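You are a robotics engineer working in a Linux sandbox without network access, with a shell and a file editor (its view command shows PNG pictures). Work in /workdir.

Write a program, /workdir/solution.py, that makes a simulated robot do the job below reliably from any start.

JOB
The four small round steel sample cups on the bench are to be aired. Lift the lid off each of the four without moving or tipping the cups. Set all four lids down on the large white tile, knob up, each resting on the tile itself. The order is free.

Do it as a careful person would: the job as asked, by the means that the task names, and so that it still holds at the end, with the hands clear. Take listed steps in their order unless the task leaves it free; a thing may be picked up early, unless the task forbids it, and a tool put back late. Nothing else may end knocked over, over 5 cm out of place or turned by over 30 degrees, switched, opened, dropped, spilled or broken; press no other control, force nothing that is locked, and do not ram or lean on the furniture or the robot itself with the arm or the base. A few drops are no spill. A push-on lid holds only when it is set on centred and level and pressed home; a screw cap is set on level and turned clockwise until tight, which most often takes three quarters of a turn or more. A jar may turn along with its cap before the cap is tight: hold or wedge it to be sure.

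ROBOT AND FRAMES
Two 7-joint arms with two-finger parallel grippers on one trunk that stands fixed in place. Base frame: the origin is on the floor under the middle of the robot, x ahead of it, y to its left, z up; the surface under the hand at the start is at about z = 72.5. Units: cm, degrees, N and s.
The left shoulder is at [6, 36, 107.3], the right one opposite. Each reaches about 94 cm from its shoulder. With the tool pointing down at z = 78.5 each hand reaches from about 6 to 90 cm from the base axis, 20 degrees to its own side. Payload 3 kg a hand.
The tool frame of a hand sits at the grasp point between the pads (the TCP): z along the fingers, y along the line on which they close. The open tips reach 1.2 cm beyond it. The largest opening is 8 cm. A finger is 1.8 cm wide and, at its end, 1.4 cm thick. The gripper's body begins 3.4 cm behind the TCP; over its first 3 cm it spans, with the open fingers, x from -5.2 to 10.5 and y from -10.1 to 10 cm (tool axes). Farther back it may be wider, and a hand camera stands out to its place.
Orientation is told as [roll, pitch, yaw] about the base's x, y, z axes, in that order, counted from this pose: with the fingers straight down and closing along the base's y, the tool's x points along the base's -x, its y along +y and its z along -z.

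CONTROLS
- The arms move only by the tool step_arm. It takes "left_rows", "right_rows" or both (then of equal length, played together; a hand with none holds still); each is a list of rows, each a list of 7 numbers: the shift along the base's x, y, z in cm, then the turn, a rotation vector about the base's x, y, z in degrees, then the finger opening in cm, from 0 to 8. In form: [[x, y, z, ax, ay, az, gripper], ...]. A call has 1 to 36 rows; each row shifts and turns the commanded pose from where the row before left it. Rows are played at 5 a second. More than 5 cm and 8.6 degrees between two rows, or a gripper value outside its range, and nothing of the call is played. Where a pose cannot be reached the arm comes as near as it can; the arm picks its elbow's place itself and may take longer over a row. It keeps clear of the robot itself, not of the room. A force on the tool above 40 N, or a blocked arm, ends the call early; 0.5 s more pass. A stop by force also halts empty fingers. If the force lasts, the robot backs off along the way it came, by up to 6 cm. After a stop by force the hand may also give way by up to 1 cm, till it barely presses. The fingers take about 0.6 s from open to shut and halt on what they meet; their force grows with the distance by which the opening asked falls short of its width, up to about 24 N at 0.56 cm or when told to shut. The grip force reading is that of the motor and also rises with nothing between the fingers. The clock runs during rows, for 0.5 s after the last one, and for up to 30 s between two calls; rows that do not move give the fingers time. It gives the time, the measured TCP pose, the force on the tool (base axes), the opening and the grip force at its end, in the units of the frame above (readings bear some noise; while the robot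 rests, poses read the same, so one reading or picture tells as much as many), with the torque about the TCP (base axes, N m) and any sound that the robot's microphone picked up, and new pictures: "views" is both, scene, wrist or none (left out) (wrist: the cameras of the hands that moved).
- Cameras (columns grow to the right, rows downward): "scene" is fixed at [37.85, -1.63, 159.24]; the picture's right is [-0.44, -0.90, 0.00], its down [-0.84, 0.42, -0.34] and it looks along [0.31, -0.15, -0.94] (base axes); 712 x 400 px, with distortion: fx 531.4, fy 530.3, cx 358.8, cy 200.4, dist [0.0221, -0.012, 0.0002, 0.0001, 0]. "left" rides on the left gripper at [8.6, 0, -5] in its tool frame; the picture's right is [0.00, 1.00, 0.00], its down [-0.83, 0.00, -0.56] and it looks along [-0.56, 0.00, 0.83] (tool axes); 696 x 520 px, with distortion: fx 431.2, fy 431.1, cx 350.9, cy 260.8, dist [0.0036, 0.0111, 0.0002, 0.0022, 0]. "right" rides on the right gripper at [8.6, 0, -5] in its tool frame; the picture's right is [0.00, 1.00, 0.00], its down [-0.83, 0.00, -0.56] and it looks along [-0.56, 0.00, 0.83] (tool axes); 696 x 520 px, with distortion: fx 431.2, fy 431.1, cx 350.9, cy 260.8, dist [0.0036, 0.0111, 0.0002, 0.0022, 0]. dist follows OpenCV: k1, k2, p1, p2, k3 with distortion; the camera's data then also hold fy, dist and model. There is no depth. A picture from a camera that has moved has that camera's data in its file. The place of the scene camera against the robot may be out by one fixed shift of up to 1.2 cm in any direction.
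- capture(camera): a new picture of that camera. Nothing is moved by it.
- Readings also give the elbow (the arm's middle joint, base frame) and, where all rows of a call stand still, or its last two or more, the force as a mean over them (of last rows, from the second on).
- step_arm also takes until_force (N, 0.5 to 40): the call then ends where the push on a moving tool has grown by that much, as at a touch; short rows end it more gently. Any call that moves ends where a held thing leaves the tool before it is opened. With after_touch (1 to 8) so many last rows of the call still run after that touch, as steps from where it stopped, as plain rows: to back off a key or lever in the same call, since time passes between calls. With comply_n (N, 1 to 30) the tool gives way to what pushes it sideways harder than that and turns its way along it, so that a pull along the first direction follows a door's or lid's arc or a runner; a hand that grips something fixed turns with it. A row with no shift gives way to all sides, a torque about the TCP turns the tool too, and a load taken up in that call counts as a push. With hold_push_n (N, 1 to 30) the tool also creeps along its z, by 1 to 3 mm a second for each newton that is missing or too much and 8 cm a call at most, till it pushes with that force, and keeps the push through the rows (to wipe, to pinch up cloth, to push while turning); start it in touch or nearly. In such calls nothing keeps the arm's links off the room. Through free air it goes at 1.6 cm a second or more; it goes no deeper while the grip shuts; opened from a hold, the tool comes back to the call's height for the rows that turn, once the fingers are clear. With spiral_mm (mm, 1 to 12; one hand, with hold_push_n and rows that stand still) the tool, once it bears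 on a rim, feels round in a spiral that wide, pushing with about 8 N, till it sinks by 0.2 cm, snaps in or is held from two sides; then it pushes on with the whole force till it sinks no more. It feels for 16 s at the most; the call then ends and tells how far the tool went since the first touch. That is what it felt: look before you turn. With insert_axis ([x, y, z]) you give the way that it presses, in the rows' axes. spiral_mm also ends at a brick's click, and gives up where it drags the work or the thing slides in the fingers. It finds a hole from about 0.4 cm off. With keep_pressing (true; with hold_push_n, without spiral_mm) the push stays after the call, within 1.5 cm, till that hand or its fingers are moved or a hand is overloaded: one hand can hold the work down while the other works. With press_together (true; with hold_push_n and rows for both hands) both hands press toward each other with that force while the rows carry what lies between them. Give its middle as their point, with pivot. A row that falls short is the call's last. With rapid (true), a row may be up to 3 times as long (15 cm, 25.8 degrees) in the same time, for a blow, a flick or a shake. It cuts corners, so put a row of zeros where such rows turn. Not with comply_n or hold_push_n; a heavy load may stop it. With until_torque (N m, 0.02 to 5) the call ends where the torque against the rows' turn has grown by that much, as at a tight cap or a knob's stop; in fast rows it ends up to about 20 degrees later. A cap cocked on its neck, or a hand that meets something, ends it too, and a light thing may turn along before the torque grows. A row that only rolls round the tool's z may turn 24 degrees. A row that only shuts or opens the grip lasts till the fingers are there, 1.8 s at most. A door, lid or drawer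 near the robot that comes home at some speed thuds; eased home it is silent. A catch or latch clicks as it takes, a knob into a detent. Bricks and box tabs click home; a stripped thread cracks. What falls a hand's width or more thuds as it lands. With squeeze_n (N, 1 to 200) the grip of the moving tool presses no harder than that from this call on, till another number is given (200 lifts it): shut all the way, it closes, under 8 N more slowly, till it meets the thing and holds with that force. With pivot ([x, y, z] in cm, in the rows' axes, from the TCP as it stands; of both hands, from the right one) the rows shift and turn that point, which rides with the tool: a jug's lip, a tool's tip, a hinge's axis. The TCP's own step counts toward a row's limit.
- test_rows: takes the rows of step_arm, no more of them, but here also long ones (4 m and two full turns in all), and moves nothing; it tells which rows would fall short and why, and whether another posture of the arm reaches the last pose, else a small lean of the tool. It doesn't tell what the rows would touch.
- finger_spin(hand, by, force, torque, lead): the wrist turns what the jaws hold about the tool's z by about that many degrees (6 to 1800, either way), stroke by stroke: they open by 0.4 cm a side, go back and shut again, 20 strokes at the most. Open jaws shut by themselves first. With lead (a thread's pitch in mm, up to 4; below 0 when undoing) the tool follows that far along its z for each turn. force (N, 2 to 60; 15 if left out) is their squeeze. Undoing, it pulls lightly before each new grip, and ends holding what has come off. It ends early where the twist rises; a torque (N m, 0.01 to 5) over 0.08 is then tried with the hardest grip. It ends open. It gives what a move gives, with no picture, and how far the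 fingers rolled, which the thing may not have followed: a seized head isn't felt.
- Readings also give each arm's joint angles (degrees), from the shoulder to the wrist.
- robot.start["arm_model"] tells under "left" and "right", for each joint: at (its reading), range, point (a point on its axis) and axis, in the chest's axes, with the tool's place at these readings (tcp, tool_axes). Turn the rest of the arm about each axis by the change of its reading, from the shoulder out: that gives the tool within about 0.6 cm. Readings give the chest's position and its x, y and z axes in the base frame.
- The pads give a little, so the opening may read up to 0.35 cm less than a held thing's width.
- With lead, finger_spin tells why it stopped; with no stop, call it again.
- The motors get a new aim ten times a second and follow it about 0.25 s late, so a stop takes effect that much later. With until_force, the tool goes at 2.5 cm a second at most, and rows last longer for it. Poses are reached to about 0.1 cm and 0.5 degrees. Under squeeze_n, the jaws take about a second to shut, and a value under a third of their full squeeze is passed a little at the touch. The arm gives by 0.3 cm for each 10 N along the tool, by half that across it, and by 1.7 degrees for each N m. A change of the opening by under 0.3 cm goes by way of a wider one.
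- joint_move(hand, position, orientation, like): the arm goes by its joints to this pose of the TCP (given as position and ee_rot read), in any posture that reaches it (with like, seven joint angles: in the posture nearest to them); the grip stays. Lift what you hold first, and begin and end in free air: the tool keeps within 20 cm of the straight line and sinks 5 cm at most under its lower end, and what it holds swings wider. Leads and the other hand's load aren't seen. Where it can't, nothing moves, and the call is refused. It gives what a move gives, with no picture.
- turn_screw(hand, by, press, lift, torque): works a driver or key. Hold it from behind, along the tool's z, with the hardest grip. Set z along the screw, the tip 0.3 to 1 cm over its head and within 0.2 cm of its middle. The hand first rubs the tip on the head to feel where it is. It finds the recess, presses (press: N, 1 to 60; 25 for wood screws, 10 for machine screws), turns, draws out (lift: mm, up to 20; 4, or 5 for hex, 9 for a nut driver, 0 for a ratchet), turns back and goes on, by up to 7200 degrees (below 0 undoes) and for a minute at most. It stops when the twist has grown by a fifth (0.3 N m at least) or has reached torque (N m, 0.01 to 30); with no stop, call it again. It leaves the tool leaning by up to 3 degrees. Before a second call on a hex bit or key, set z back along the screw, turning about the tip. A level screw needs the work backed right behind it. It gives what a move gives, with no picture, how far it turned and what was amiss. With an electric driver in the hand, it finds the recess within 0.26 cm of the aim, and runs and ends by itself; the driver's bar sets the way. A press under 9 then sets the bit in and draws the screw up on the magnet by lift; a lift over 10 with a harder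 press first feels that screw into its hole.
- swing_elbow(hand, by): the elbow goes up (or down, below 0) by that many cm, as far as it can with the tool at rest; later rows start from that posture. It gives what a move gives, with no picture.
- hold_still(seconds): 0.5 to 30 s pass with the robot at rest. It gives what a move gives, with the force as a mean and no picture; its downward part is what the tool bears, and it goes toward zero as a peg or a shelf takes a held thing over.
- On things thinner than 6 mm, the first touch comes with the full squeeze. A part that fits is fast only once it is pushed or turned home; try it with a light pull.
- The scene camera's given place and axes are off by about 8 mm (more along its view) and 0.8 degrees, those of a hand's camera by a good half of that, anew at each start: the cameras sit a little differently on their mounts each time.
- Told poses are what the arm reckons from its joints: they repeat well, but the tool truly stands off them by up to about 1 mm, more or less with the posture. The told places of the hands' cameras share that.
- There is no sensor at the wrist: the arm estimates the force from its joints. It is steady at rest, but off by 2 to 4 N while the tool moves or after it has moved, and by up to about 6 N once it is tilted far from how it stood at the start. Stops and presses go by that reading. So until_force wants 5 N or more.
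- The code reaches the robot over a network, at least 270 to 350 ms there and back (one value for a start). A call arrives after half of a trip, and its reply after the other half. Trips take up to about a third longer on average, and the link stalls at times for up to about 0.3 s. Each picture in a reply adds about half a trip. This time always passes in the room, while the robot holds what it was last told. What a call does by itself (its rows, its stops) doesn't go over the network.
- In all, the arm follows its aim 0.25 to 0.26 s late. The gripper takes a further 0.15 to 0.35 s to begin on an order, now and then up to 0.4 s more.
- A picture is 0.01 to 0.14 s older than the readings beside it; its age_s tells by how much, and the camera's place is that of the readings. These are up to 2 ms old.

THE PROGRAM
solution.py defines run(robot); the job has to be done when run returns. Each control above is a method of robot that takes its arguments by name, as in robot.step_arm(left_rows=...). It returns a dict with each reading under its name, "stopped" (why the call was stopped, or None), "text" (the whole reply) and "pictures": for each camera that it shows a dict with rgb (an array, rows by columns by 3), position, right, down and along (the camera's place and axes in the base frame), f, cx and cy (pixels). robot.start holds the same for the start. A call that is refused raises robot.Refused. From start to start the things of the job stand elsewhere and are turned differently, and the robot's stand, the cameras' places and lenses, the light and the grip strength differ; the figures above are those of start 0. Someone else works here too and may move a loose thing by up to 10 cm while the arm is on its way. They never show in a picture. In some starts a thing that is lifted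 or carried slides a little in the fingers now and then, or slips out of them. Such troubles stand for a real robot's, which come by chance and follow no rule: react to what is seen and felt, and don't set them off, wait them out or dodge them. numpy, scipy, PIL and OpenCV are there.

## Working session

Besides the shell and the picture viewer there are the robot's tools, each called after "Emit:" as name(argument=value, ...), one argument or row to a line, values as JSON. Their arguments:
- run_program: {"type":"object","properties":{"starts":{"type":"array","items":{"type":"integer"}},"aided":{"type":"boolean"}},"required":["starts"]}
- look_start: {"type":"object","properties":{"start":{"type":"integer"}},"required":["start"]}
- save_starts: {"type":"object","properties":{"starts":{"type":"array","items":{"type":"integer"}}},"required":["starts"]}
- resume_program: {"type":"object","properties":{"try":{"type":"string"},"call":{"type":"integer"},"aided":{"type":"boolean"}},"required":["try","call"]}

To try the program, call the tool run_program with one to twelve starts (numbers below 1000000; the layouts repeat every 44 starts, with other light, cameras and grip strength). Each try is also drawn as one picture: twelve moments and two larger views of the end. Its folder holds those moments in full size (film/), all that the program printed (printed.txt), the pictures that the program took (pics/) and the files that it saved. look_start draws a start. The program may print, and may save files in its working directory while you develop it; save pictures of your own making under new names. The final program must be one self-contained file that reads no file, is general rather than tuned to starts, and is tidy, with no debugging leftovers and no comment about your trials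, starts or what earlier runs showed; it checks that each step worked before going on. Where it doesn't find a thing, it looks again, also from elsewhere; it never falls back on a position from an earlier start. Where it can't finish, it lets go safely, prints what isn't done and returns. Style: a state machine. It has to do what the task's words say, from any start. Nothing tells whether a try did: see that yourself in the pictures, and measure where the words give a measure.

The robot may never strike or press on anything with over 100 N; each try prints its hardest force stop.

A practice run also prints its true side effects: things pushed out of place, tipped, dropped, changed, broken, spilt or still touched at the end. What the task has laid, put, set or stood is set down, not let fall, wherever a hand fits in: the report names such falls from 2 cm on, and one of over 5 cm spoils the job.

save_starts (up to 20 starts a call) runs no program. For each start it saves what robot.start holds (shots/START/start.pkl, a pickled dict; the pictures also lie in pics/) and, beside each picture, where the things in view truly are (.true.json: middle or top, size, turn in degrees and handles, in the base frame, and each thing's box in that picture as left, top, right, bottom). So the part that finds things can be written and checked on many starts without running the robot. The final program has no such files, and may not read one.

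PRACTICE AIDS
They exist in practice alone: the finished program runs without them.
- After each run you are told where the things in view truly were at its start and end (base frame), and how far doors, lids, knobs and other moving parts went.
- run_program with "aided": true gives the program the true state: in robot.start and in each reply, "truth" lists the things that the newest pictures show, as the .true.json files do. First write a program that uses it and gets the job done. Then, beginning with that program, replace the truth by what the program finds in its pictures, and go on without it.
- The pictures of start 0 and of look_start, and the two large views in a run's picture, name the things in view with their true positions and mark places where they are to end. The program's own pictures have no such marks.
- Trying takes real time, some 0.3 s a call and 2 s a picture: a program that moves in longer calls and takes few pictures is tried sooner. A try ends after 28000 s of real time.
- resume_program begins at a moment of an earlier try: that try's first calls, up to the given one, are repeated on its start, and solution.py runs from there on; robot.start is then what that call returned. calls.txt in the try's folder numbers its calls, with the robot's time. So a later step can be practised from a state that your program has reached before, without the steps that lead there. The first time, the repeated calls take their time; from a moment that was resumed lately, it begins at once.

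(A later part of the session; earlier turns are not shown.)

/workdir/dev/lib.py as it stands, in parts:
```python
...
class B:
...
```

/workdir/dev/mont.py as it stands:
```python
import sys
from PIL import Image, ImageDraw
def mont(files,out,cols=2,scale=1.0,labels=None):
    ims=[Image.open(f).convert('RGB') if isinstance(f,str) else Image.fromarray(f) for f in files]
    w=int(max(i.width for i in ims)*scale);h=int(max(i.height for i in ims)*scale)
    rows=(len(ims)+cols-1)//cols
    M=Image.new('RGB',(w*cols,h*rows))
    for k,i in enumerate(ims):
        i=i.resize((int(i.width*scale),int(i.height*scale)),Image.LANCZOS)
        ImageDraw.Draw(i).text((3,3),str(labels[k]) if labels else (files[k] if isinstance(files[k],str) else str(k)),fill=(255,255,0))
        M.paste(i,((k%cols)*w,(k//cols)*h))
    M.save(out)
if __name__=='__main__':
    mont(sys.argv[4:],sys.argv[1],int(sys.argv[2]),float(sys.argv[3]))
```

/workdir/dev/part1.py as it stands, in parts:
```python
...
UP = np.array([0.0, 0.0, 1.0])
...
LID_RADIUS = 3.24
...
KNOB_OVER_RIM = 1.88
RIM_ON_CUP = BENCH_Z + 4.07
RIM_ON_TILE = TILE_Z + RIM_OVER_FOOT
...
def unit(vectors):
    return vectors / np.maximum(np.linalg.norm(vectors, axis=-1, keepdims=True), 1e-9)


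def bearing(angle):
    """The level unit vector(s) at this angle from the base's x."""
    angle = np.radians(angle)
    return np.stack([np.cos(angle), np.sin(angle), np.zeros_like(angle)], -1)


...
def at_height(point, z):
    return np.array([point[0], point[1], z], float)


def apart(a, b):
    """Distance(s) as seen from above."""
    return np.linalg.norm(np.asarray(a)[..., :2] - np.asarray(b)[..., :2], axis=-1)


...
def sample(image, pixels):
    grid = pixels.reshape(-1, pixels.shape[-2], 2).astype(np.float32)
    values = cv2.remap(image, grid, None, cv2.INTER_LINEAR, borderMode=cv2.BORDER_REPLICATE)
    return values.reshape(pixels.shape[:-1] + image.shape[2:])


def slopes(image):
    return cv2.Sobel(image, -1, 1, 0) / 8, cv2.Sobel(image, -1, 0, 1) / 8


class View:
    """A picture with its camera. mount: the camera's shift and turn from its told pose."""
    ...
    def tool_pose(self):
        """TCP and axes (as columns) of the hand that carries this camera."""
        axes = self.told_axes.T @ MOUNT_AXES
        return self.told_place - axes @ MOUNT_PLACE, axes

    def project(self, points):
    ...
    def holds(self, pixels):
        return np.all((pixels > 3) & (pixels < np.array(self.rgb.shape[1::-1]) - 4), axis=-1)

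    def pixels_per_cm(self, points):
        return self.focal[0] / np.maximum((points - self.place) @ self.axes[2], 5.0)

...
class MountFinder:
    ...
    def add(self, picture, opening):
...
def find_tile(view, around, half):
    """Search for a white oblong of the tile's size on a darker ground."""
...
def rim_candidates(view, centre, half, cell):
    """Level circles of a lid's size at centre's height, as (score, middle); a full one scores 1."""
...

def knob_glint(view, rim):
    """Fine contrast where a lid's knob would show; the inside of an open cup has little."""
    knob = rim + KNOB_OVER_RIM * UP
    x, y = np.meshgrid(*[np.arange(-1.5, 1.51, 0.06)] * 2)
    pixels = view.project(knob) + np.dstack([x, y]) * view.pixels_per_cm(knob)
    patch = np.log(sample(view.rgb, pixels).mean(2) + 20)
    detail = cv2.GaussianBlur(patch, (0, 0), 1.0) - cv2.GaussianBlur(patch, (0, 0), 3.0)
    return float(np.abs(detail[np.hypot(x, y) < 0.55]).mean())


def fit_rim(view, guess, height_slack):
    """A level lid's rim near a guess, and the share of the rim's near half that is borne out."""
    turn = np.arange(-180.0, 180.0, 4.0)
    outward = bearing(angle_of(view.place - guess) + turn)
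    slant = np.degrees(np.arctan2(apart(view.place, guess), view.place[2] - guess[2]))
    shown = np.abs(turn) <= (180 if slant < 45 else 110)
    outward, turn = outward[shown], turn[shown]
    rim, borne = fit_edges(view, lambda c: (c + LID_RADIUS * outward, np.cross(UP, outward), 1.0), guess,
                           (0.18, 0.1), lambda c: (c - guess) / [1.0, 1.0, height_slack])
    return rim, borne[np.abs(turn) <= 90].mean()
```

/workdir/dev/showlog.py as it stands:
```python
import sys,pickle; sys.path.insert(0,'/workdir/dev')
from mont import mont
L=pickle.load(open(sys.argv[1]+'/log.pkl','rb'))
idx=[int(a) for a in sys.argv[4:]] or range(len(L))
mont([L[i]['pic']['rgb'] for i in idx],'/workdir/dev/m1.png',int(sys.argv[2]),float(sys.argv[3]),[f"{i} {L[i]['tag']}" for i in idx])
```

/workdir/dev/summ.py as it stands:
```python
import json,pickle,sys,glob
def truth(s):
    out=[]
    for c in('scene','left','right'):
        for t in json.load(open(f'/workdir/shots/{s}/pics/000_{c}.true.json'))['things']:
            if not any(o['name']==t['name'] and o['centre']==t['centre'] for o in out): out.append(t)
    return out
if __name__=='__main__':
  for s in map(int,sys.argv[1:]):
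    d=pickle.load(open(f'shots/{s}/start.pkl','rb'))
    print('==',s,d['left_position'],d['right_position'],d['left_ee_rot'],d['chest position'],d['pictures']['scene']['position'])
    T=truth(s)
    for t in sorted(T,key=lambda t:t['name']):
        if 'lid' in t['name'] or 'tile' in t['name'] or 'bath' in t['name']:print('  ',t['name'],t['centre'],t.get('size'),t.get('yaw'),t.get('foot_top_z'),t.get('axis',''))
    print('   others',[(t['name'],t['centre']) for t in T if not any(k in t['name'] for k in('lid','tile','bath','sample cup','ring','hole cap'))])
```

```bash
cd /workdir && python dev/showlog.py runs/006_start7 3 0.7 0 1 2 3 4 5 16 17 18 && python - <<'E'
import pickle
L=pickle.load(open('/workdir/runs/006_start7/log.pkl','rb'))
print([l['tag'] for l in L])
print({k:v for k,v in L[2]['pic'].items() if k!='rgb'})
for t in L[2]['read']['truth']: print(t)
print([k for k in L[2]['read']])
E
nproc
```

```text
['scene0', 'over', 'look', 'near', 'above', 'placed', 'look', 'near', 'above', 'placed', 'look', 'near', 'above', 'placed', 'look', 'near', 'above', 'placed', 'over', 'scene1']
{'position': array([ 37.65, -16.33,  89.22]), 'right': array([-0.0175,  0.9998, -0.0019]), 'down': array([0.5884, 0.012 , 0.8085]), 'along': array([ 0.8084,  0.0131, -0.5885]), 'f': 431.2, 'cx': 350.9, 'cy': 260.8, 'fy': 431.1, 'dist': array([0.0036, 0.0111, 0.0002, 0.0022, 0.    ]), 'model': 'radial', 'age_s': 0.041}
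{'name': 'domed cup lid', 'centre': [50.8, 17.8, 77.6], 'size': [6.4, 6.4, 2.5], 'yaw': -90.0, 'tilt': 0, 'foot_top_z': [76.3, 78.8]}
{'name': 'large white tile', 'centre': [35.6, -2.0, 72.8], 'size': [25.0, 13.0, 0.6], 'yaw': 90.0, 'tilt': 0, 'foot_top_z': [72.5, 73.1]}
{'name': 'domed cup lid', 'centre': [50.9, 10.8, 77.6], 'size': [6.4, 6.4, 2.5], 'yaw': -67.0, 'tilt': 0, 'foot_top_z': [76.3, 78.8]}
{'name': 'domed cup lid', 'centre': [51.4, -2.9, 77.6], 'size': [6.4, 6.4, 2.5], 'yaw': -21.0, 'tilt': 0, 'foot_top_z': [76.3, 78.8]}
{'name': 'flat cup lid', 'centre': [51.5, -16.3, 77.6], 'size': [6.4, 6.4, 2.5], 'yaw': 25.0, 'tilt': 0, 'foot_top_z': [76.3, 78.8]}
{'name': 'bath mains switch', 'centre': [54.9, -6.4, 81.3], 'handles': [[54.4, -6.4, 81.3]], 'moves': 'turns', 'axis': [1.0, 0.03, 0.0], 'pivot': [56.0, -6.4, 81.3], 'now': 0.0, 'shut_open': [0.0, 90.0]}
{'name': 'steel sample cup', 'centre': [51.5, -16.3, 74.6], 'size': [6.2, 5.9, 4.1], 'yaw': 25.0, 'tilt': 0, 'foot_top_z': [72.5, 76.6]}
{'name': 'steel sample cup', 'centre': [51.4, -2.9, 74.6], 'size': [6.2, 5.9, 4.1], 'yaw': -21.0, 'tilt': 0, 'foot_top_z': [72.5, 76.6]}
{'name': 'narrow steel ring', 'centre': [65.2, -9.5, 95.0], 'size': [6.4, 6.1, 0.7], 'yaw': -89.0, 'tilt': 0, 'foot_top_z': [94.7, 95.3]}
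{'name': 'wide steel ring', 'centre': [65.2, -9.5, 95.0], 'size': [8.9, 8.5, 0.7], 'yaw': -89.0, 'tilt': 0, 'foot_top_z': [94.7, 95.3]}
{'name': 'knobbed hole cap', 'centre': [65.2, -9.5, 95.6], 'size': [4.0, 3.8, 1.9], 'yaw': -89.0, 'tilt': 0, 'foot_top_z': [94.7, 96.5]}
{'name': 'bath temperature dial', 'centre': [54.5, 6.5, 81.3], 'handles': [[54.0, 6.5, 81.3]], 'moves': 'turns', 'axis': [1.0, 0.03, 0.0], 'pivot': [55.5, 6.5, 81.3], 'now': 0.0, 'shut_open': [0.0, 260.0]}
{'name': 'narrow steel ring', 'centre': [65.0, 1.8, 95.0], 'size': [6.4, 6.1, 0.7], 'yaw': -89.0, 'tilt': 0, 'foot_top_z': [94.7, 95.3]}
{'name': 'wide steel ring', 'centre': [65.0, 1.8, 95.0], 'size': [8.9, 8.5, 0.7], 'yaw': -89.0, 'tilt': 0, 'foot_top_z': [94.7, 95.3]}
{'name': 'knobbed hole cap', 'centre': [65.0, 1.8, 95.6], 'size': [4.0, 3.8, 1.9], 'yaw': -89.0, 'tilt': 0, 'foot_top_z': [94.7, 96.5]}
{'name': 'green vial box', 'centre': [70.7, -4.9, 100.8], 'size': [8.8, 10.2, 10.9], 'yaw': -124.0, 'tilt': 0, 'foot_top_z': [95.3, 106.2]}
['stopped', 'text', 'time_s', 'left_position', 'left_ee_rot', 'left_contact_force', 'left_ft_torque', 'left_gripper_width', 'left_gripper_force', 'left_joint angles', 'left_elbow', 'right_position', 'right_ee_rot', 'right_contact_force', 'right_ft_torque', 'right_gripper_width', 'right_gripper_force', 'right_joint angles', 'right_elbow', 'chest position', 'chest axes', 'truth', "left joints allow a turn about the tool's z of", "right joints allow a turn about the tool's z of", 'taken']
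2
```

View /workdir/dev/m1.png

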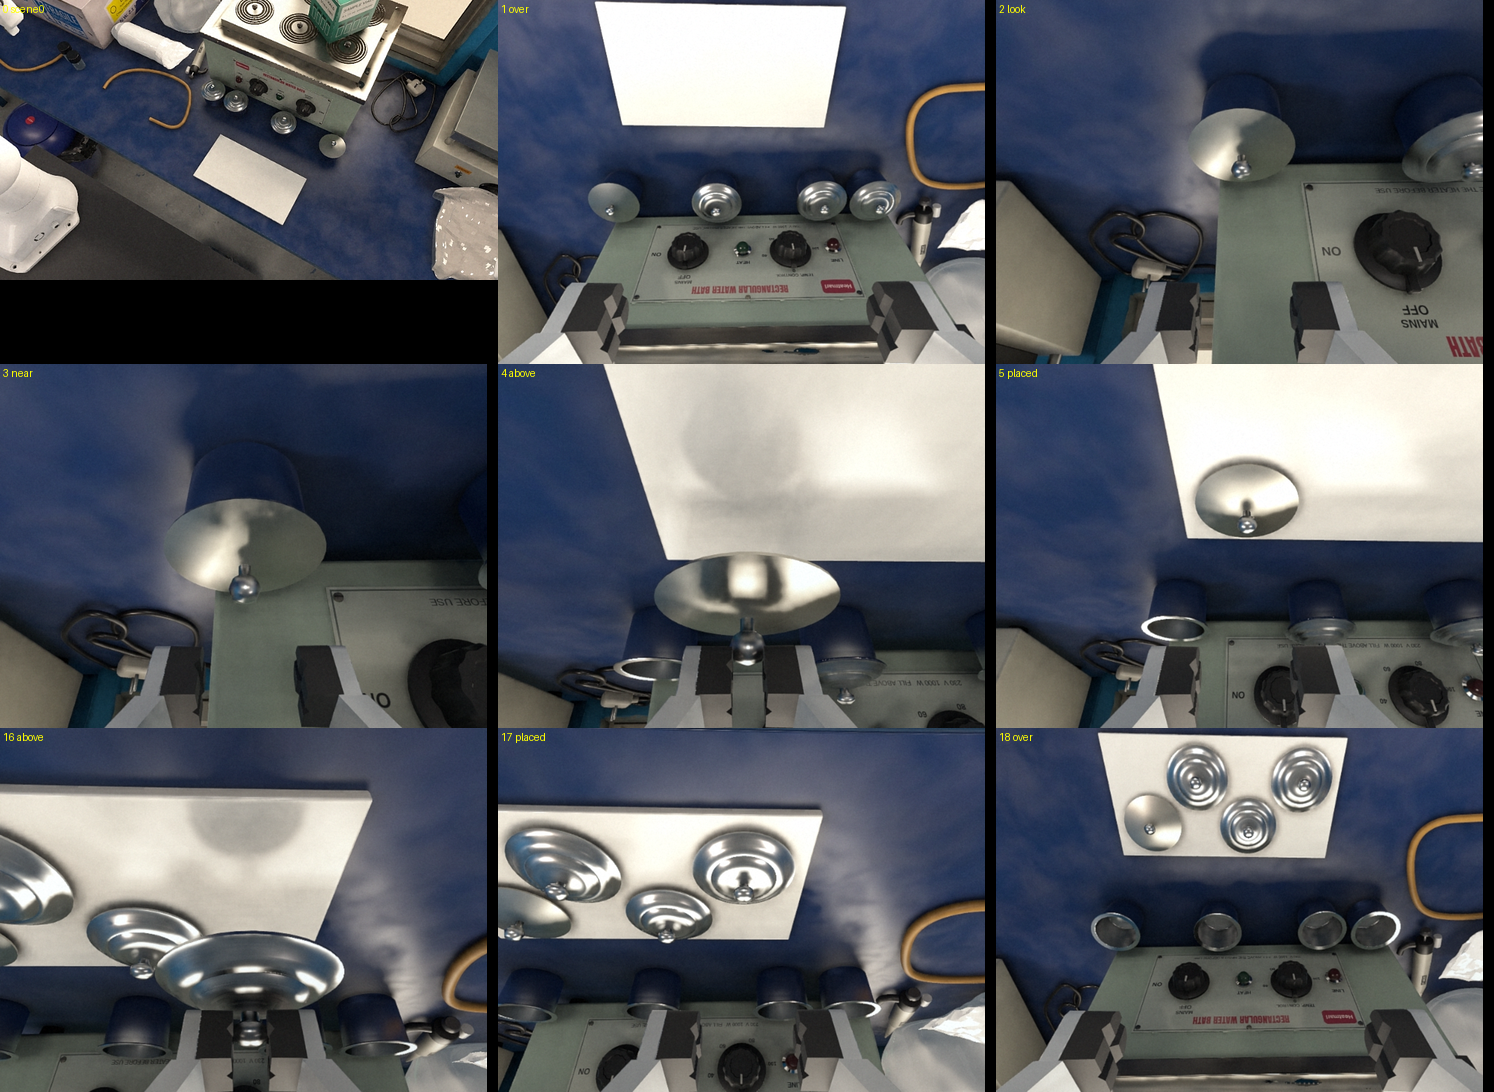

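```bash
cd /workdir && cat dev/t2.py; cat > dev/data.py <<'E'
import sys,pickle,glob,time; sys.path.insert(0,'/workdir/dev')
import numpy as np
np.set_printoptions(precision=2,suppress=True,linewidth=190)
MM=pickle.load(open('/workdir/dev/mounts.pkl','rb'))
def logs(tags):
    for d in sorted(glob.glob('/workdir/runs/00[56]*')):
        for i,l in enumerate(pickle.load(open(d+'/log.pkl','rb'))):
            if l['tag'] in tags:
                T=l['read']['truth']
                yield d.split('_')[-1]+':%d'%i,l,MM.get((d,l['cam'])),T
def named(T,k): return [t for t in T if k in t['name']]
E
cat > dev/t2.py <<'E'
from data import *
from part1 import *
from summ import truth
def err(tile,t): return np.r_[tile.centre[:2]-t['centre'][:2],(tile.angle-t['yaw']+90)%180-90]
for n,l,m,T in logs(('scene0','scene1','over')):
    v=View(l['pic'],m); t=named(T,'tile'); t0=time.time()
    sc,(tile,inv,b)=find_tile(v,[55,0,0],55) 
    print(n,l['tag'],round(sc,2),round(inv,2),round(b,2),err(tile,t[0]) if t else None,round(time.time()-t0,2))
for s in range(44):
    S=pickle.load(open(f"/workdir/shots/{s}/start.pkl",'rb')); t=named(truth(s),'tile')
    sc,(tile,inv,b)=find_tile(View(S['pictures']['scene']),[55,0,0],55) 
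    if sc<0.6 or abs(err(tile,t[0])).max()>2.5:print(s,round(sc,2),round(inv,2),round(b,2),err(tile,t[0]) if t else None)
E
cd dev && python t2.py
```

```text
import sys,pickle,glob,time; sys.path.insert(0,'/workdir/dev')
import part1; from part1 import *
from mont import mont
fe=part1.fit_edges;B=[]
def spy(*a,**k):
    r=fe(*a,**k);B.append(r);return r
part1.fit_edges=spy
ims=[]
for d,h,ks in(('runs/006_start11','right',[0,1,2]),('runs/005_start0','right',[0,3,4])):
    L=pickle.load(open(d+'/log.pkl','rb'))
    P=[(l['pic'],8 if l['tag']=='over' else 3) for l in L if l['cam']==h and l['tag'] in('over','look')]
    for k in ks:
        measure_mount(*P[k]);m,b=B[-1];v=View(P[k][0],m);px=v.project(finger_outline(v,P[k][1],10)[0])
        im=cv2.resize(P[k][0]['rgb'],None,fx=2,fy=2)
        for p,o in zip(px,b):cv2.circle(im,tuple((p*2+1).astype(int)),1,(0,255,0) if o else (255,0,0),-1)
        ims.append(im[780:]);print(m,b.mean())
mont(ims,'dev/m1.png',1,1)
start0:0 scene0 1.0 1.0 1.0 [-0.63  0.5   0.42] 0.8
start0:1 over 1.0 1.0 1.0 [0.07 0.1  0.38] 0.73
start0:26 over 0.99 1.0 1.0 [0.06 0.1  0.39] 1.07
start0:27 scene1 0.99 1.0 1.0 [-0.64  0.51  0.4 ] 0.79
start1:0 scene0 0.99 1.0 1.0 [-0.35  0.23  0.07] 0.75
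start1:1 over 0.97 1.0 0.96 [ 0.14  0.1  -0.2 ] 0.86
start1:18 over 0.95 0.96 0.8 [ 0.06  0.04 -0.22] 0.96
start1:19 scene1 0.99 1.0 1.0 [-0.35  0.23  0.07] 0.8
start11:0 scene0 1.0 1.0 1.0 [-0.06  0.98  0.2 ] 0.89
start11:1 over 0.78 0.79 0.78 [0.13 0.12 0.55] 0.85
start11:14 over 0.78 0.79 0.7 [-0.31  0.22  0.82] 0.82
start11:19 over 0.79 0.8 0.68 [-0.29  0.25  0.83] 0.77
start11:20 scene1 1.0 1.0 1.0 [-0.06  0.98  0.19] 0.66
start15:0 scene0 0.99 1.0 0.83 [-1.57  0.15  0.18] 0.71
start15:1 over 0.99 1.0 1.0 [ 0.02 -0.32 -0.36] 0.71
start15:6 over 0.99 1.0 1.0 [-0.04 -0.34 -0.19] 0.83
start15:19 over 0.99 1.0 1.0 [-0.05 -0.33 -0.11] 0.71
start15:20 scene1 0.99 1.0 0.83 [-1.57  0.15  0.18] 0.72
start17:0 scene0 0.99 1.0 1.0 [-0.31 -0.56  0.84] 0.85
start17:1 over 0.63 0.64 0.61 [-0.07  0.13  0.42] 0.78
start17:6 over 0.81 0.83 0.77 [0.12 0.06 0.17] 0.76
start17:19 over 0.79 0.82 0.75 [0.12 0.05 0.21] 0.79
start17:20 scene1 0.99 1.0 1.0 [-0.31 -0.56  0.82] 0.81
start22:0 scene0 0.99 1.0 1.0 [-0.03 -0.89 -0.34] 0.73
start22:1 over 0.69 0.72 0.62 [-0.08  0.07  0.48] 0.87
start22:18 over 0.69 0.71 0.58 [-0.07  0.07  0.44] 0.89
start22:19 scene1 0.99 1.0 1.0 [-0.03 -0.89 -0.36] 0.79
start28:0 scene0 0.99 1.0 1.0 [-0.51  1.1   0.85] 0.81
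start28:1 over 0.78 0.81 0.71 [-0.3  -0.22 -0.01] 0.82
start28:18 over 0.79 0.79 0.76 [-0.29 -0.18 -0.03] 0.87
start28:19 scene1 0.99 1.0 1.0 [-0.51  1.1   0.85] 0.8
start3:0 scene0 1.0 1.0 0.83 [ 0.69 -0.63 -0.  ] 0.9
start3:1 over 0.84 0.85 0.83 [-0.21 -0.26 -0.46] 0.82
start3:14 over 0.81 0.81 0.8 [-0.26 -0.07 -0.25] 0.74
start3:19 over 0.81 0.82 0.82 [-0.26 -0.05 -0.25] 0.59
start3:20 scene1 0.99 1.0 0.83 [ 0.7  -0.65 -0.03] 0.81
start34:0 scene0 1.0 1.0 1.0 [0.41 1.1  0.19] 0.67
start34:1 over 0.65 0.65 0.65 [0.05 0.13 0.23] 0.67
start34:18 over 0.64 0.65 0.64 [0.06 0.12 0.2 ] 0.74
start34:19 scene1 0.99 1.0 1.0 [0.4  1.1  0.21] 0.77
start40:0 scene0 0.99 1.0 1.0 [ 2.75 -1.09  0.  ] 0.94
start40:1 over 0.51 0.52 0.5 [ 0.02  0.05 -0.32] 0.76
start40:6 over 0.49 0.49 0.49 [-0.09 -0.14 -0.82] 0.81
start40:19 over 0.51 0.52 0.51 [-0.06 -0.12 -0.77] 0.87
start40:20 scene1 0.99 1.0 1.0 [ 2.75 -1.09  0.01] 0.73
start42:0 scene0 0.99 1.0 1.0 [0.37 1.28 0.61] 0.78
start42:1 over 0.74 0.74 0.69 [-0.21  0.1  -0.02] 0.82
start42:10 over 0.76 0.75 0.74 [ 0.24  0.   -0.33] 0.79
start42:19 over 0.76 0.76 0.74 [ 0.22  0.01 -0.31] 0.84
start42:20 scene1 0.99 1.0 1.0 [0.38 1.27 0.75] 0.72
start5:0 scene0 0.99 1.0 1.0 [ 0.5  -0.9   0.25] 0.68
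start5:1 over 0.8 0.8 0.74 [-0.13  0.09  0.16] 0.76
start5:10 over 0.81 0.82 0.8 [-0.15 -0.03 -0.19] 0.79
start5:19 over 0.82 0.83 0.82 [-0.14 -0.02 -0.19] 0.83
start5:20 scene1 0.99 1.0 1.0 [ 0.49 -0.9   0.27] 0.81
start7:0 scene0 1.0 1.0 1.0 [-0.94  0.02  0.36] 0.76
start7:1 over 1.0 1.0 0.92 [-0.08 -0.03 -0.34] 0.76
start7:18 over 0.99 1.0 1.0 [-0.06 -0.01 -0.28] 0.88
start7:19 scene1 0.99 1.0 1.0 [-0.94  0.02  0.4 ] 0.85
40 0.99 1.0 1.0 [ 2.75 -1.09  0.  ]
```

```bash
cd /workdir/dev && cat > t3.py <<'E'
from data import *
from part1 import *
from collections import defaultdict
R=defaultdict(list)
for n,l,m,T in logs(('scene0','scene1','over')):
    v=View(l['pic'],m); t0=time.time(); kind=l['tag'][:4]
    lids=[np.array(t['centre']) for t in named(T,'cup lid')]; cups=[np.array(t['centre']) for t in named(T,'sample cup')]
    for z,nm in((RIM_ON_CUP,'cup'),(RIM_ON_TILE,'tile')):
        C=rim_candidates(v,np.array([60,5,z]),58,0.15)
        mine=[c for c in lids if abs(c[2]-1-z)<1]
        got=set()
        for sc,p in C:
            tol=3.3 if kind=='scen' else 1
            lab='none'
            for j,c in enumerate(mine):
                if apart(c,p)<tol and sc==max(s for s,q in C if apart(c,q)<tol): lab='lid';got.add(j)
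            if lab=='none' and nm=='cup' and any(apart(c,p)<tol and sc==max(s for s,q in C if apart(c,q)<tol) for c in cups): lab='open'
            if lab=='none' and any(np.linalg.norm(v.project(c-UP)-v.project(p))<1.5*v.pixels_per_cm(p) for c in lids+[c+3*UP for c in cups]): lab='wrongz'
            rim,b=fit_rim(v,p,0.01); r2,b2=fit_rim(v,p,3)
            R[kind,nm,lab].append((sc,b,knob_glint(v,rim),r2[2]-z,b2,n,p))
        for j,c in enumerate(mine):
            if j not in got: print('missed',n,kind,nm,c,v.project(c))
pickle.dump(dict(R),open('R.pkl','wb'))
for k in sorted(R):
    A=np.array([r[:5] for r in R[k]]); print(k,len(A))
    for q in(0,5,50,95,100): print('    ',q,np.round(np.percentile(A,q,axis=0)*[1,1,10,1,1],2))
E
time python t3.py
```

```text
('over', 'cup', 'lid') 67
     0 [ 0.62  0.76  0.75 -0.69  0.78]
     5 [ 0.7   0.84  0.8  -0.04  0.84]
     50 [0.86 1.   1.03 0.27 0.96]
     95 [0.91 1.   1.17 0.6  1.  ]
     100 [0.91 1.   1.22 0.71 1.  ]
('over', 'cup', 'none') 1797
     0 [ 0.2   0.    0.   -2.36  0.  ]
     5 [ 0.2   0.07  0.01 -1.02  0.07]
     50 [0.25 0.38 0.1  0.02 0.38]
     95 [0.48 0.69 0.69 0.73 0.69]
     100 [0.91 1.   1.17 1.89 1.  ]
('over', 'cup', 'open') 28
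     0 [ 0.74  0.67  0.15 -1.07  0.96]
     5 [ 0.75  0.92  0.19 -0.97  0.96]
     50 [ 0.86  1.    0.27 -0.6   1.  ]
     95 [ 0.92  1.    0.44 -0.28  1.  ]
     100 [ 0.93  1.    0.45 -0.13  1.  ]
('over', 'cup', 'wrongz') 65
     0 [ 0.38  0.07  0.61 -1.87  0.18]
     5 [ 0.54  0.1   0.71 -1.56  0.37]
     50 [ 0.8   0.82  0.87 -1.15  0.82]
     95 [0.84 1.   1.01 0.31 0.98]
     100 [0.86 1.   1.07 0.5  1.  ]
('over', 'tile', 'lid') 65
     0 [ 0.4   0.2   0.66 -1.01  0.27]
     5 [ 0.55  0.27  0.72 -0.68  0.52]
     50 [0.76 0.82 0.91 0.09 0.87]
     95 [0.83 0.97 1.04 1.18 0.98]
     100 [0.84 1.   1.14 2.1  1.  ]
('over', 'tile', 'none') 1767
     0 [ 0.2   0.    0.   -2.37  0.  ]
     5 [ 0.2   0.04  0.01 -1.    0.04]
     50 [ 0.25  0.38  0.09 -0.    0.38]
     95 [0.55 0.69 0.66 0.87 0.71]
     100 [0.86 1.   1.3  2.22 1.  ]
('over', 'tile', 'wrongz') 95
     0 [ 0.36  0.18  0.06 -1.71  0.42]
     5 [ 0.42  0.53  0.09 -1.11  0.61]
     50 [0.58 0.78 0.73 0.03 0.84]
     95 [0.82 0.94 0.96 3.39 1.  ]
     100 [0.86 0.98 1.04 3.6  1.  ]
('scen', 'cup', 'lid') 52
     0 [ 0.64  0.8   0.25 -0.67  0.78]
     5 [ 0.67  0.88  0.27 -0.38  0.88]
     50 [0.88 1.   0.46 1.15 1.  ]
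     95 [0.93 1.   0.74 3.77 1.  ]
     100 [0.95 1.   0.82 4.1  1.  ]
('scen', 'cup', 'none') 2166
     0 [ 0.2   0.    0.   -6.59  0.  ]
     5 [ 0.2   0.11  0.01 -2.34  0.11]
     50 [0.25 0.47 0.03 0.13 0.47]
     95 [0.51 0.87 0.37 2.4  0.87]
     100 [0.93 1.   0.98 7.32 1.  ]
('scen', 'cup', 'open') 2
     0 [ 0.79  0.96  0.33 -2.03  0.96]
     5 [ 0.79  0.96  0.33 -2.    0.96]
     50 [ 0.81  0.98  0.37 -1.75  0.98]
     95 [ 0.83  1.    0.41 -1.5   1.  ]
     100 [ 0.84  1.    0.41 -1.47  1.  ]
('scen', 'cup', 'wrongz') 45
     0 [ 0.54  0.33  0.13 -8.05  0.76]
     5 [ 0.57  0.49  0.18 -7.07  0.8 ]
     50 [ 0.65  0.82  0.28 -4.59  0.93]
     95 [ 0.77  0.98  0.54 -1.48  1.  ]
     100 [0.8  1.   0.61 1.85 1.  ]
('scen', 'tile', 'lid') 52
     0 [ 0.5   0.67  0.13 -6.    0.8 ]
     5 [ 0.57  0.75  0.17 -4.95  0.82]
     50 [ 0.66  0.91  0.25 -1.79  0.96]
     95 [0.77 1.   0.48 1.13 1.  ]
     100 [0.81 1.   0.57 3.26 1.  ]
('scen', 'tile', 'none') 2200
     0 [ 0.2   0.    0.   -5.28  0.  ]
     5 [ 0.2   0.09  0.01 -2.24  0.09]
     50 [0.25 0.47 0.03 0.2  0.47]
     95 [0.55 0.87 0.37 2.71 0.89]
     100 [0.94 1.   0.8  6.66 1.  ]
('scen', 'tile', 'wrongz') 44
     0 [ 0.55  0.6   0.25 -2.16  0.87]
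     5 [0.6  0.76 0.26 1.45 0.91]
     50 [0.78 0.98 0.46 3.9  1.  ]
     95 [0.9  1.   0.68 5.82 1.  ]
     100 [0.93 1.   0.81 6.66 1.  ]
real	6m44.017s
user	6m29.698s
sys	0m7.229s
```

```bash
cd /workdir/dev && cat > t4.py <<'E'
from data import *
from part1 import *
from mont import mont
R=pickle.load(open('R.pkl','rb'))
V={n:(l,m) for n,l,m,T in logs(('scene0','scene1','over'))}
def crop(n,p,S=150):
    l,m=V[n];v=View(l['pic'],m);c=v.project(p);k=v.pixels_per_cm(p)*5/(S/2)
    M=np.array([[k,0,c[0]-k*S/2],[0,k,c[1]-k*S/2]]);im=cv2.warpAffine(l['pic']['rgb'],M,(S,S),flags=cv2.WARP_INVERSE_MAP|cv2.INTER_CUBIC)
    for q in (v.project(p+LID_RADIUS*bearing(np.arange(0,360,15.)))-c)/k+S/2: cv2.circle(im,tuple(np.round(q).astype(int)),0,(255,0,0),-1)
    return im
ims=[];lab=[]
for key,rev,cnt in((('over','cup','none'),1,20),(('over','tile','none'),1,20),(('scen','cup','none'),1,0),(('over','tile','lid'),0,20)):
    for r in sorted(R[key],key=lambda r:(r[0]+r[1]+3*min(r[2],.07))*(-1 if rev else 1))[:cnt]:
        ims.append(crop(r[5],r[6]));lab.append('%s %.2f %.2f %.2f\n%s'%(key[1][0]+key[2][0],r[0],r[1],r[2]*10,r[5]))
mont(ims,'m1.png',10,1,lab)
E
python t4.py
```

```text
(no output)
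```

View /workdir/dev/m1.png

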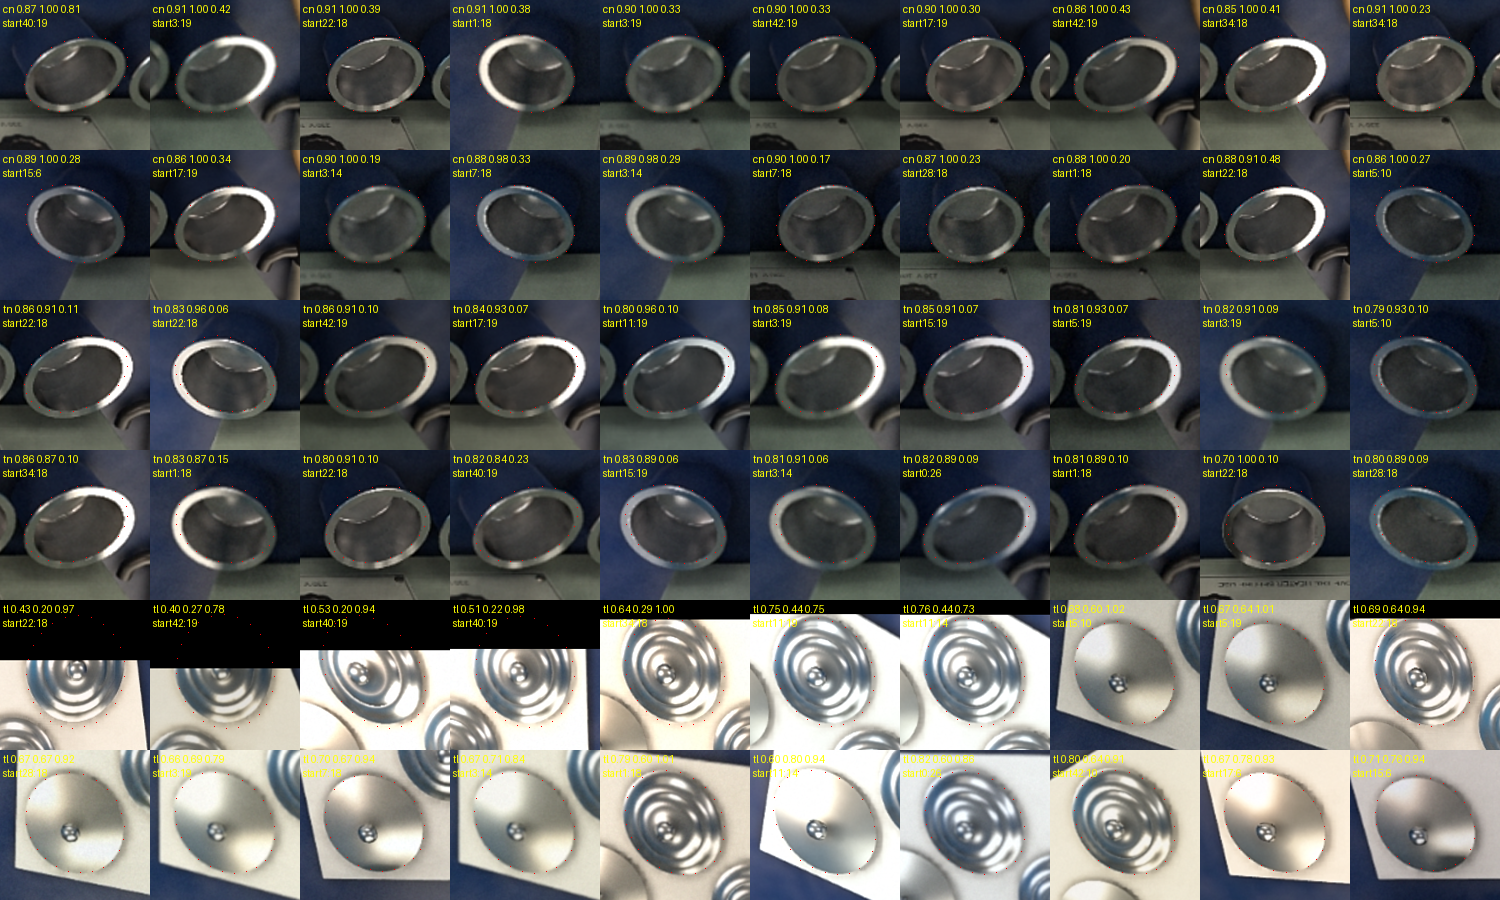

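```bash
cd /workdir/dev && python - <<'E'
import re
s=open('part1.py').read()
a=s.index('def knob_glint'); b=s.index('def fit_rim')
s=s[:a]+'''def knob_glint(view, knob):
    """Fine contrast, in its weakest direction, where a knob should show; an open cup has little."""
    x, y = np.meshgrid(*[np.arange(-1.0, 1.01, 0.06)] * 2)
    pixels = view.project(knob) + np.dstack([x, y]) * view.pixels_per_cm(knob)
    patch = cv2.GaussianBlur(np.log(sample(view.rgb, pixels).mean(2) + 20), (0, 0), 1.0)
    gradients = np.dstack(slopes(patch))[np.hypot(x, y) < 0.6]
    return float(np.sqrt(max(np.linalg.eigvalsh(np.cov(gradients.T))[0], 0)))


'''+s[b:]
open('part1.py','w').write(s)
E
cat > t5.py <<'E'
from data import *
from part1 import *
from collections import defaultdict
R=pickle.load(open('R.pkl','rb'))
V={n:View(l['pic'],m) for n,l,m,T in logs(('over',))}
for k in sorted(R):
    if k[0]=='over':
        g=[knob_glint(V[r[5]],r[6]+KNOB_OVER_RIM*UP)*100 for r in R[k] if r[0]>0.4]
        print(k,len(g),np.percentile(g,[0,5,50,95,99,100]))
E_=defaultdict(list);rng=np.random.default_rng(0)
for n,l,m,T in logs(('look','near','placed','over')):
    v=View(l['pic'],m); tcp,ax=v.tool_pose(); f=unit(at_height(-ax[:,0],0)); B=np.array([f,np.cross(UP,f),UP])
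    lids=named(T,'cup lid')
    if l['tag']!='over': lids=[min(lids,key=lambda t:apart(t['centre'],tcp+3*f))]
    for t in lids:
        z=RIM_ON_CUP if t['centre'][2]>76 else RIM_ON_TILE
        c=at_height(t['centre'],z)
        if not v.holds(v.project(c+LID_RADIUS*bearing(np.arange(0,360,30.)))).all(): continue
        sc,p=max(rim_candidates(v,c+at_height(rng.normal(0,.3,2),0),6,0.12),key=lambda e:e[0])
        r,b=fit_rim(v,p,0.01); r2,b2=fit_rim(v,p,3)
        E_[l['tag'],z,t['name'][:4]].append(np.r_[sc,b,(B@(r-c))[:2],B@(r2-c),b2,100*knob_glint(v,r+KNOB_OVER_RIM*UP)])
for k in sorted(E_):
    A=np.array(E_[k]);print(k,len(A));print('   mean',A.mean(0),'\n   sd  ',A.std(0),'\n   min ',A.min(0),'\n   max ',A.max(0))
E
time python t5.py
```

```text
('over', 'cup', 'lid') 67 [4.74 5.33 7.3  8.7  9.01 9.28]
('over', 'cup', 'none') 174 [0.06 0.1  0.95 2.7  3.03 3.34]
('over', 'cup', 'open') 28 [0.46 0.6  0.94 1.61 2.02 2.17]
('over', 'cup', 'wrongz') 63 [4.39 4.62 5.51 6.5  6.84 6.94]
('over', 'tile', 'lid') 65 [3.56 4.6  5.42 6.45 6.67 6.87]
('over', 'tile', 'none') 160 [0.05 0.09 0.82 2.59 5.09 5.74]
('over', 'tile', 'wrongz') 91 [0.29 0.43 4.07 5.82 6.26 6.32]
('look', 76.57, 'dome') 39
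   mean [ 0.85  0.95  0.03 -0.01 -0.04 -0.01  0.09  0.98  6.62] 
   sd   [0.04 0.08 0.11 0.1  0.14 0.1  0.12 0.04 0.59] 
   min  [ 0.75  0.73 -0.16 -0.3  -0.26 -0.27 -0.21  0.82  5.03] 
   max  [0.92 1.   0.23 0.14 0.41 0.14 0.22 1.   7.64]
('look', 76.57, 'flat') 13
   mean [ 0.69  0.88  0.02  0.01 -0.03 -0.    0.06  0.88  6.81] 
   sd   [0.02 0.04 0.09 0.11 0.07 0.11 0.05 0.03 0.39] 
   min  [ 0.67  0.82 -0.12 -0.22 -0.13 -0.22 -0.03  0.84  6.02] 
   max  [0.73 0.93 0.19 0.13 0.12 0.12 0.16 0.93 7.26]
('near', 76.57, 'dome') 39
   mean [ 0.71  0.92  0.03  0.01 -0.    0.    0.04  0.97  4.98] 
   sd   [0.04 0.07 0.1  0.09 0.1  0.09 0.07 0.05 0.6 ] 
   min  [ 0.61  0.73 -0.1  -0.26 -0.12 -0.26 -0.09  0.82  3.9 ] 
   max  [0.82 1.   0.25 0.15 0.27 0.14 0.15 1.   6.35]
('near', 76.57, 'flat') 13
   mean [ 0.54  0.83  0.02  0.02 -0.    0.02  0.03  0.83  5.78] 
   sd   [0.04 0.05 0.08 0.1  0.07 0.1  0.06 0.05 0.33] 
   min  [ 0.48  0.78 -0.12 -0.2  -0.09 -0.19 -0.08  0.78  5.01] 
   max  [0.61 0.98 0.17 0.13 0.14 0.13 0.15 1.   6.3 ]
('over', 73.36999999999999, 'dome') 36
   mean [ 0.8   0.82 -0.08  0.06 -0.03  0.06 -0.15  0.87  5.57] 
   sd   [0.03 0.13 0.2  0.2  0.21 0.25 0.47 0.11 0.66] 
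   min  [ 0.75  0.42 -0.56 -0.33 -0.48 -0.36 -0.99  0.6   4.2 ] 
   max  [0.85 0.98 0.31 0.61 0.41 0.61 0.85 1.   6.86]
('over', 73.36999999999999, 'flat') 19
   mean [ 0.7   0.8  -0.01 -0.03 -0.03 -0.    0.07  0.8   5.31] 
   sd   [0.04 0.12 0.18 0.15 0.18 0.13 0.11 0.11 0.38] 
   min  [ 0.63  0.6  -0.28 -0.37 -0.31 -0.35 -0.14  0.6   4.59] 
   max  [0.78 0.96 0.31 0.23 0.25 0.18 0.26 0.96 6.09]
('over', 76.57, 'dome') 52
   mean [ 0.85  0.95  0.06 -0.06 -0.15 -0.13  0.26  0.93  7.49] 
   sd   [0.06 0.05 0.18 0.21 0.19 0.2  0.22 0.06 0.73] 
   min  [ 0.63  0.82 -0.3  -0.52 -0.52 -0.57 -0.6   0.8   5.22] 
   max  [0.91 1.   0.48 0.26 0.41 0.22 0.73 1.   9.3 ]
('over', 76.57, 'flat') 13
   mean [ 0.85  1.    0.   -0.06 -0.28  0.09  0.37  1.    6.5 ] 
   sd   [0.03 0.   0.18 0.17 0.14 0.14 0.14 0.   0.69] 
   min  [ 0.79  1.   -0.33 -0.43 -0.55 -0.22  0.14  1.    5.34] 
   max  [ 0.88  1.    0.3   0.16 -0.12  0.25  0.63  1.    7.53]
('placed', 73.36999999999999, 'dome') 39
   mean [ 0.79  0.8  -0.02  0.01  0.02  0.   -0.06  0.82  7.72] 
   sd   [0.03 0.13 0.21 0.1  0.21 0.1  0.14 0.12 0.94] 
   min  [ 0.71  0.56 -0.55 -0.22 -0.57 -0.22 -0.46  0.49  6.17] 
   max  [0.84 0.98 0.43 0.18 0.43 0.17 0.18 1.   9.82]
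('placed', 73.36999999999999, 'flat') 13
   mean [ 0.8   0.91 -0.02  0.01 -0.    0.01 -0.03  0.91  7.63] 
   sd   [0.05 0.04 0.1  0.11 0.08 0.11 0.06 0.04 0.84] 
   min  [ 0.71  0.84 -0.19 -0.23 -0.13 -0.23 -0.11  0.84  5.86] 
   max  [0.87 0.96 0.15 0.15 0.14 0.14 0.12 0.96 8.68]
real	0m15.515s
user	0m14.758s
sys	0m0.780s
```

```bash
cd /workdir/dev && cat >> data.py <<'E'
import cv2
def crop(v,rgb,p,marks,S=300,half=4.6):
    c=v.project(p);k=v.pixels_per_cm(p)*half/(S/2)
    M=np.array([[k,0,c[0]-k*S/2],[0,k,c[1]-k*S/2]]);im=cv2.warpAffine(rgb,M,(S,S),flags=cv2.WARP_INVERSE_MAP|cv2.INTER_CUBIC)
    for pts,col in marks:
        for q in (v.project(np.atleast_2d(pts))-c)/k+S/2: cv2.circle(im,tuple(np.round(q).astype(int)),1,col,-1)
    return im
E
cat > t6.py <<'E'
from data import *
from part1 import *
from mont import mont
O=[]
for n,l,m,T in logs(('placed',)):
    v=View(l['pic'],m); tcp,ax=v.tool_pose(); f=unit(at_height(-ax[:,0],0)); B=np.array([f,np.cross(UP,f),UP])
    t=min(named(T,'cup lid'),key=lambda t:apart(t['centre'],tcp+3*f));c=at_height(t['centre'],RIM_ON_TILE)
    sc,p=max(rim_candidates(v,c,6,0.12),key=lambda e:e[0]); r,b=fit_rim(v,p,0.01)
    ring=LID_RADIUS*bearing(np.arange(0,360,12.))
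    O.append((abs(f@(r-c)),crop(v,l['pic']['rgb'],c,[(c+ring,(0,255,0)),(r+ring,(255,0,0)),(c+KNOB_OVER_RIM*UP,(0,255,0)),(r+KNOB_OVER_RIM*UP,(255,0,0))],370),'%s %.2f cand %.2f'%(n,f@(r-c),f@(p-c))))
O.sort(key=lambda o:-o[0])
mont([o[1] for o in O[:8]],'m1.png',4,1,[o[2] for o in O[:8]])
E
python t6.py
```

```text
(no output)
```

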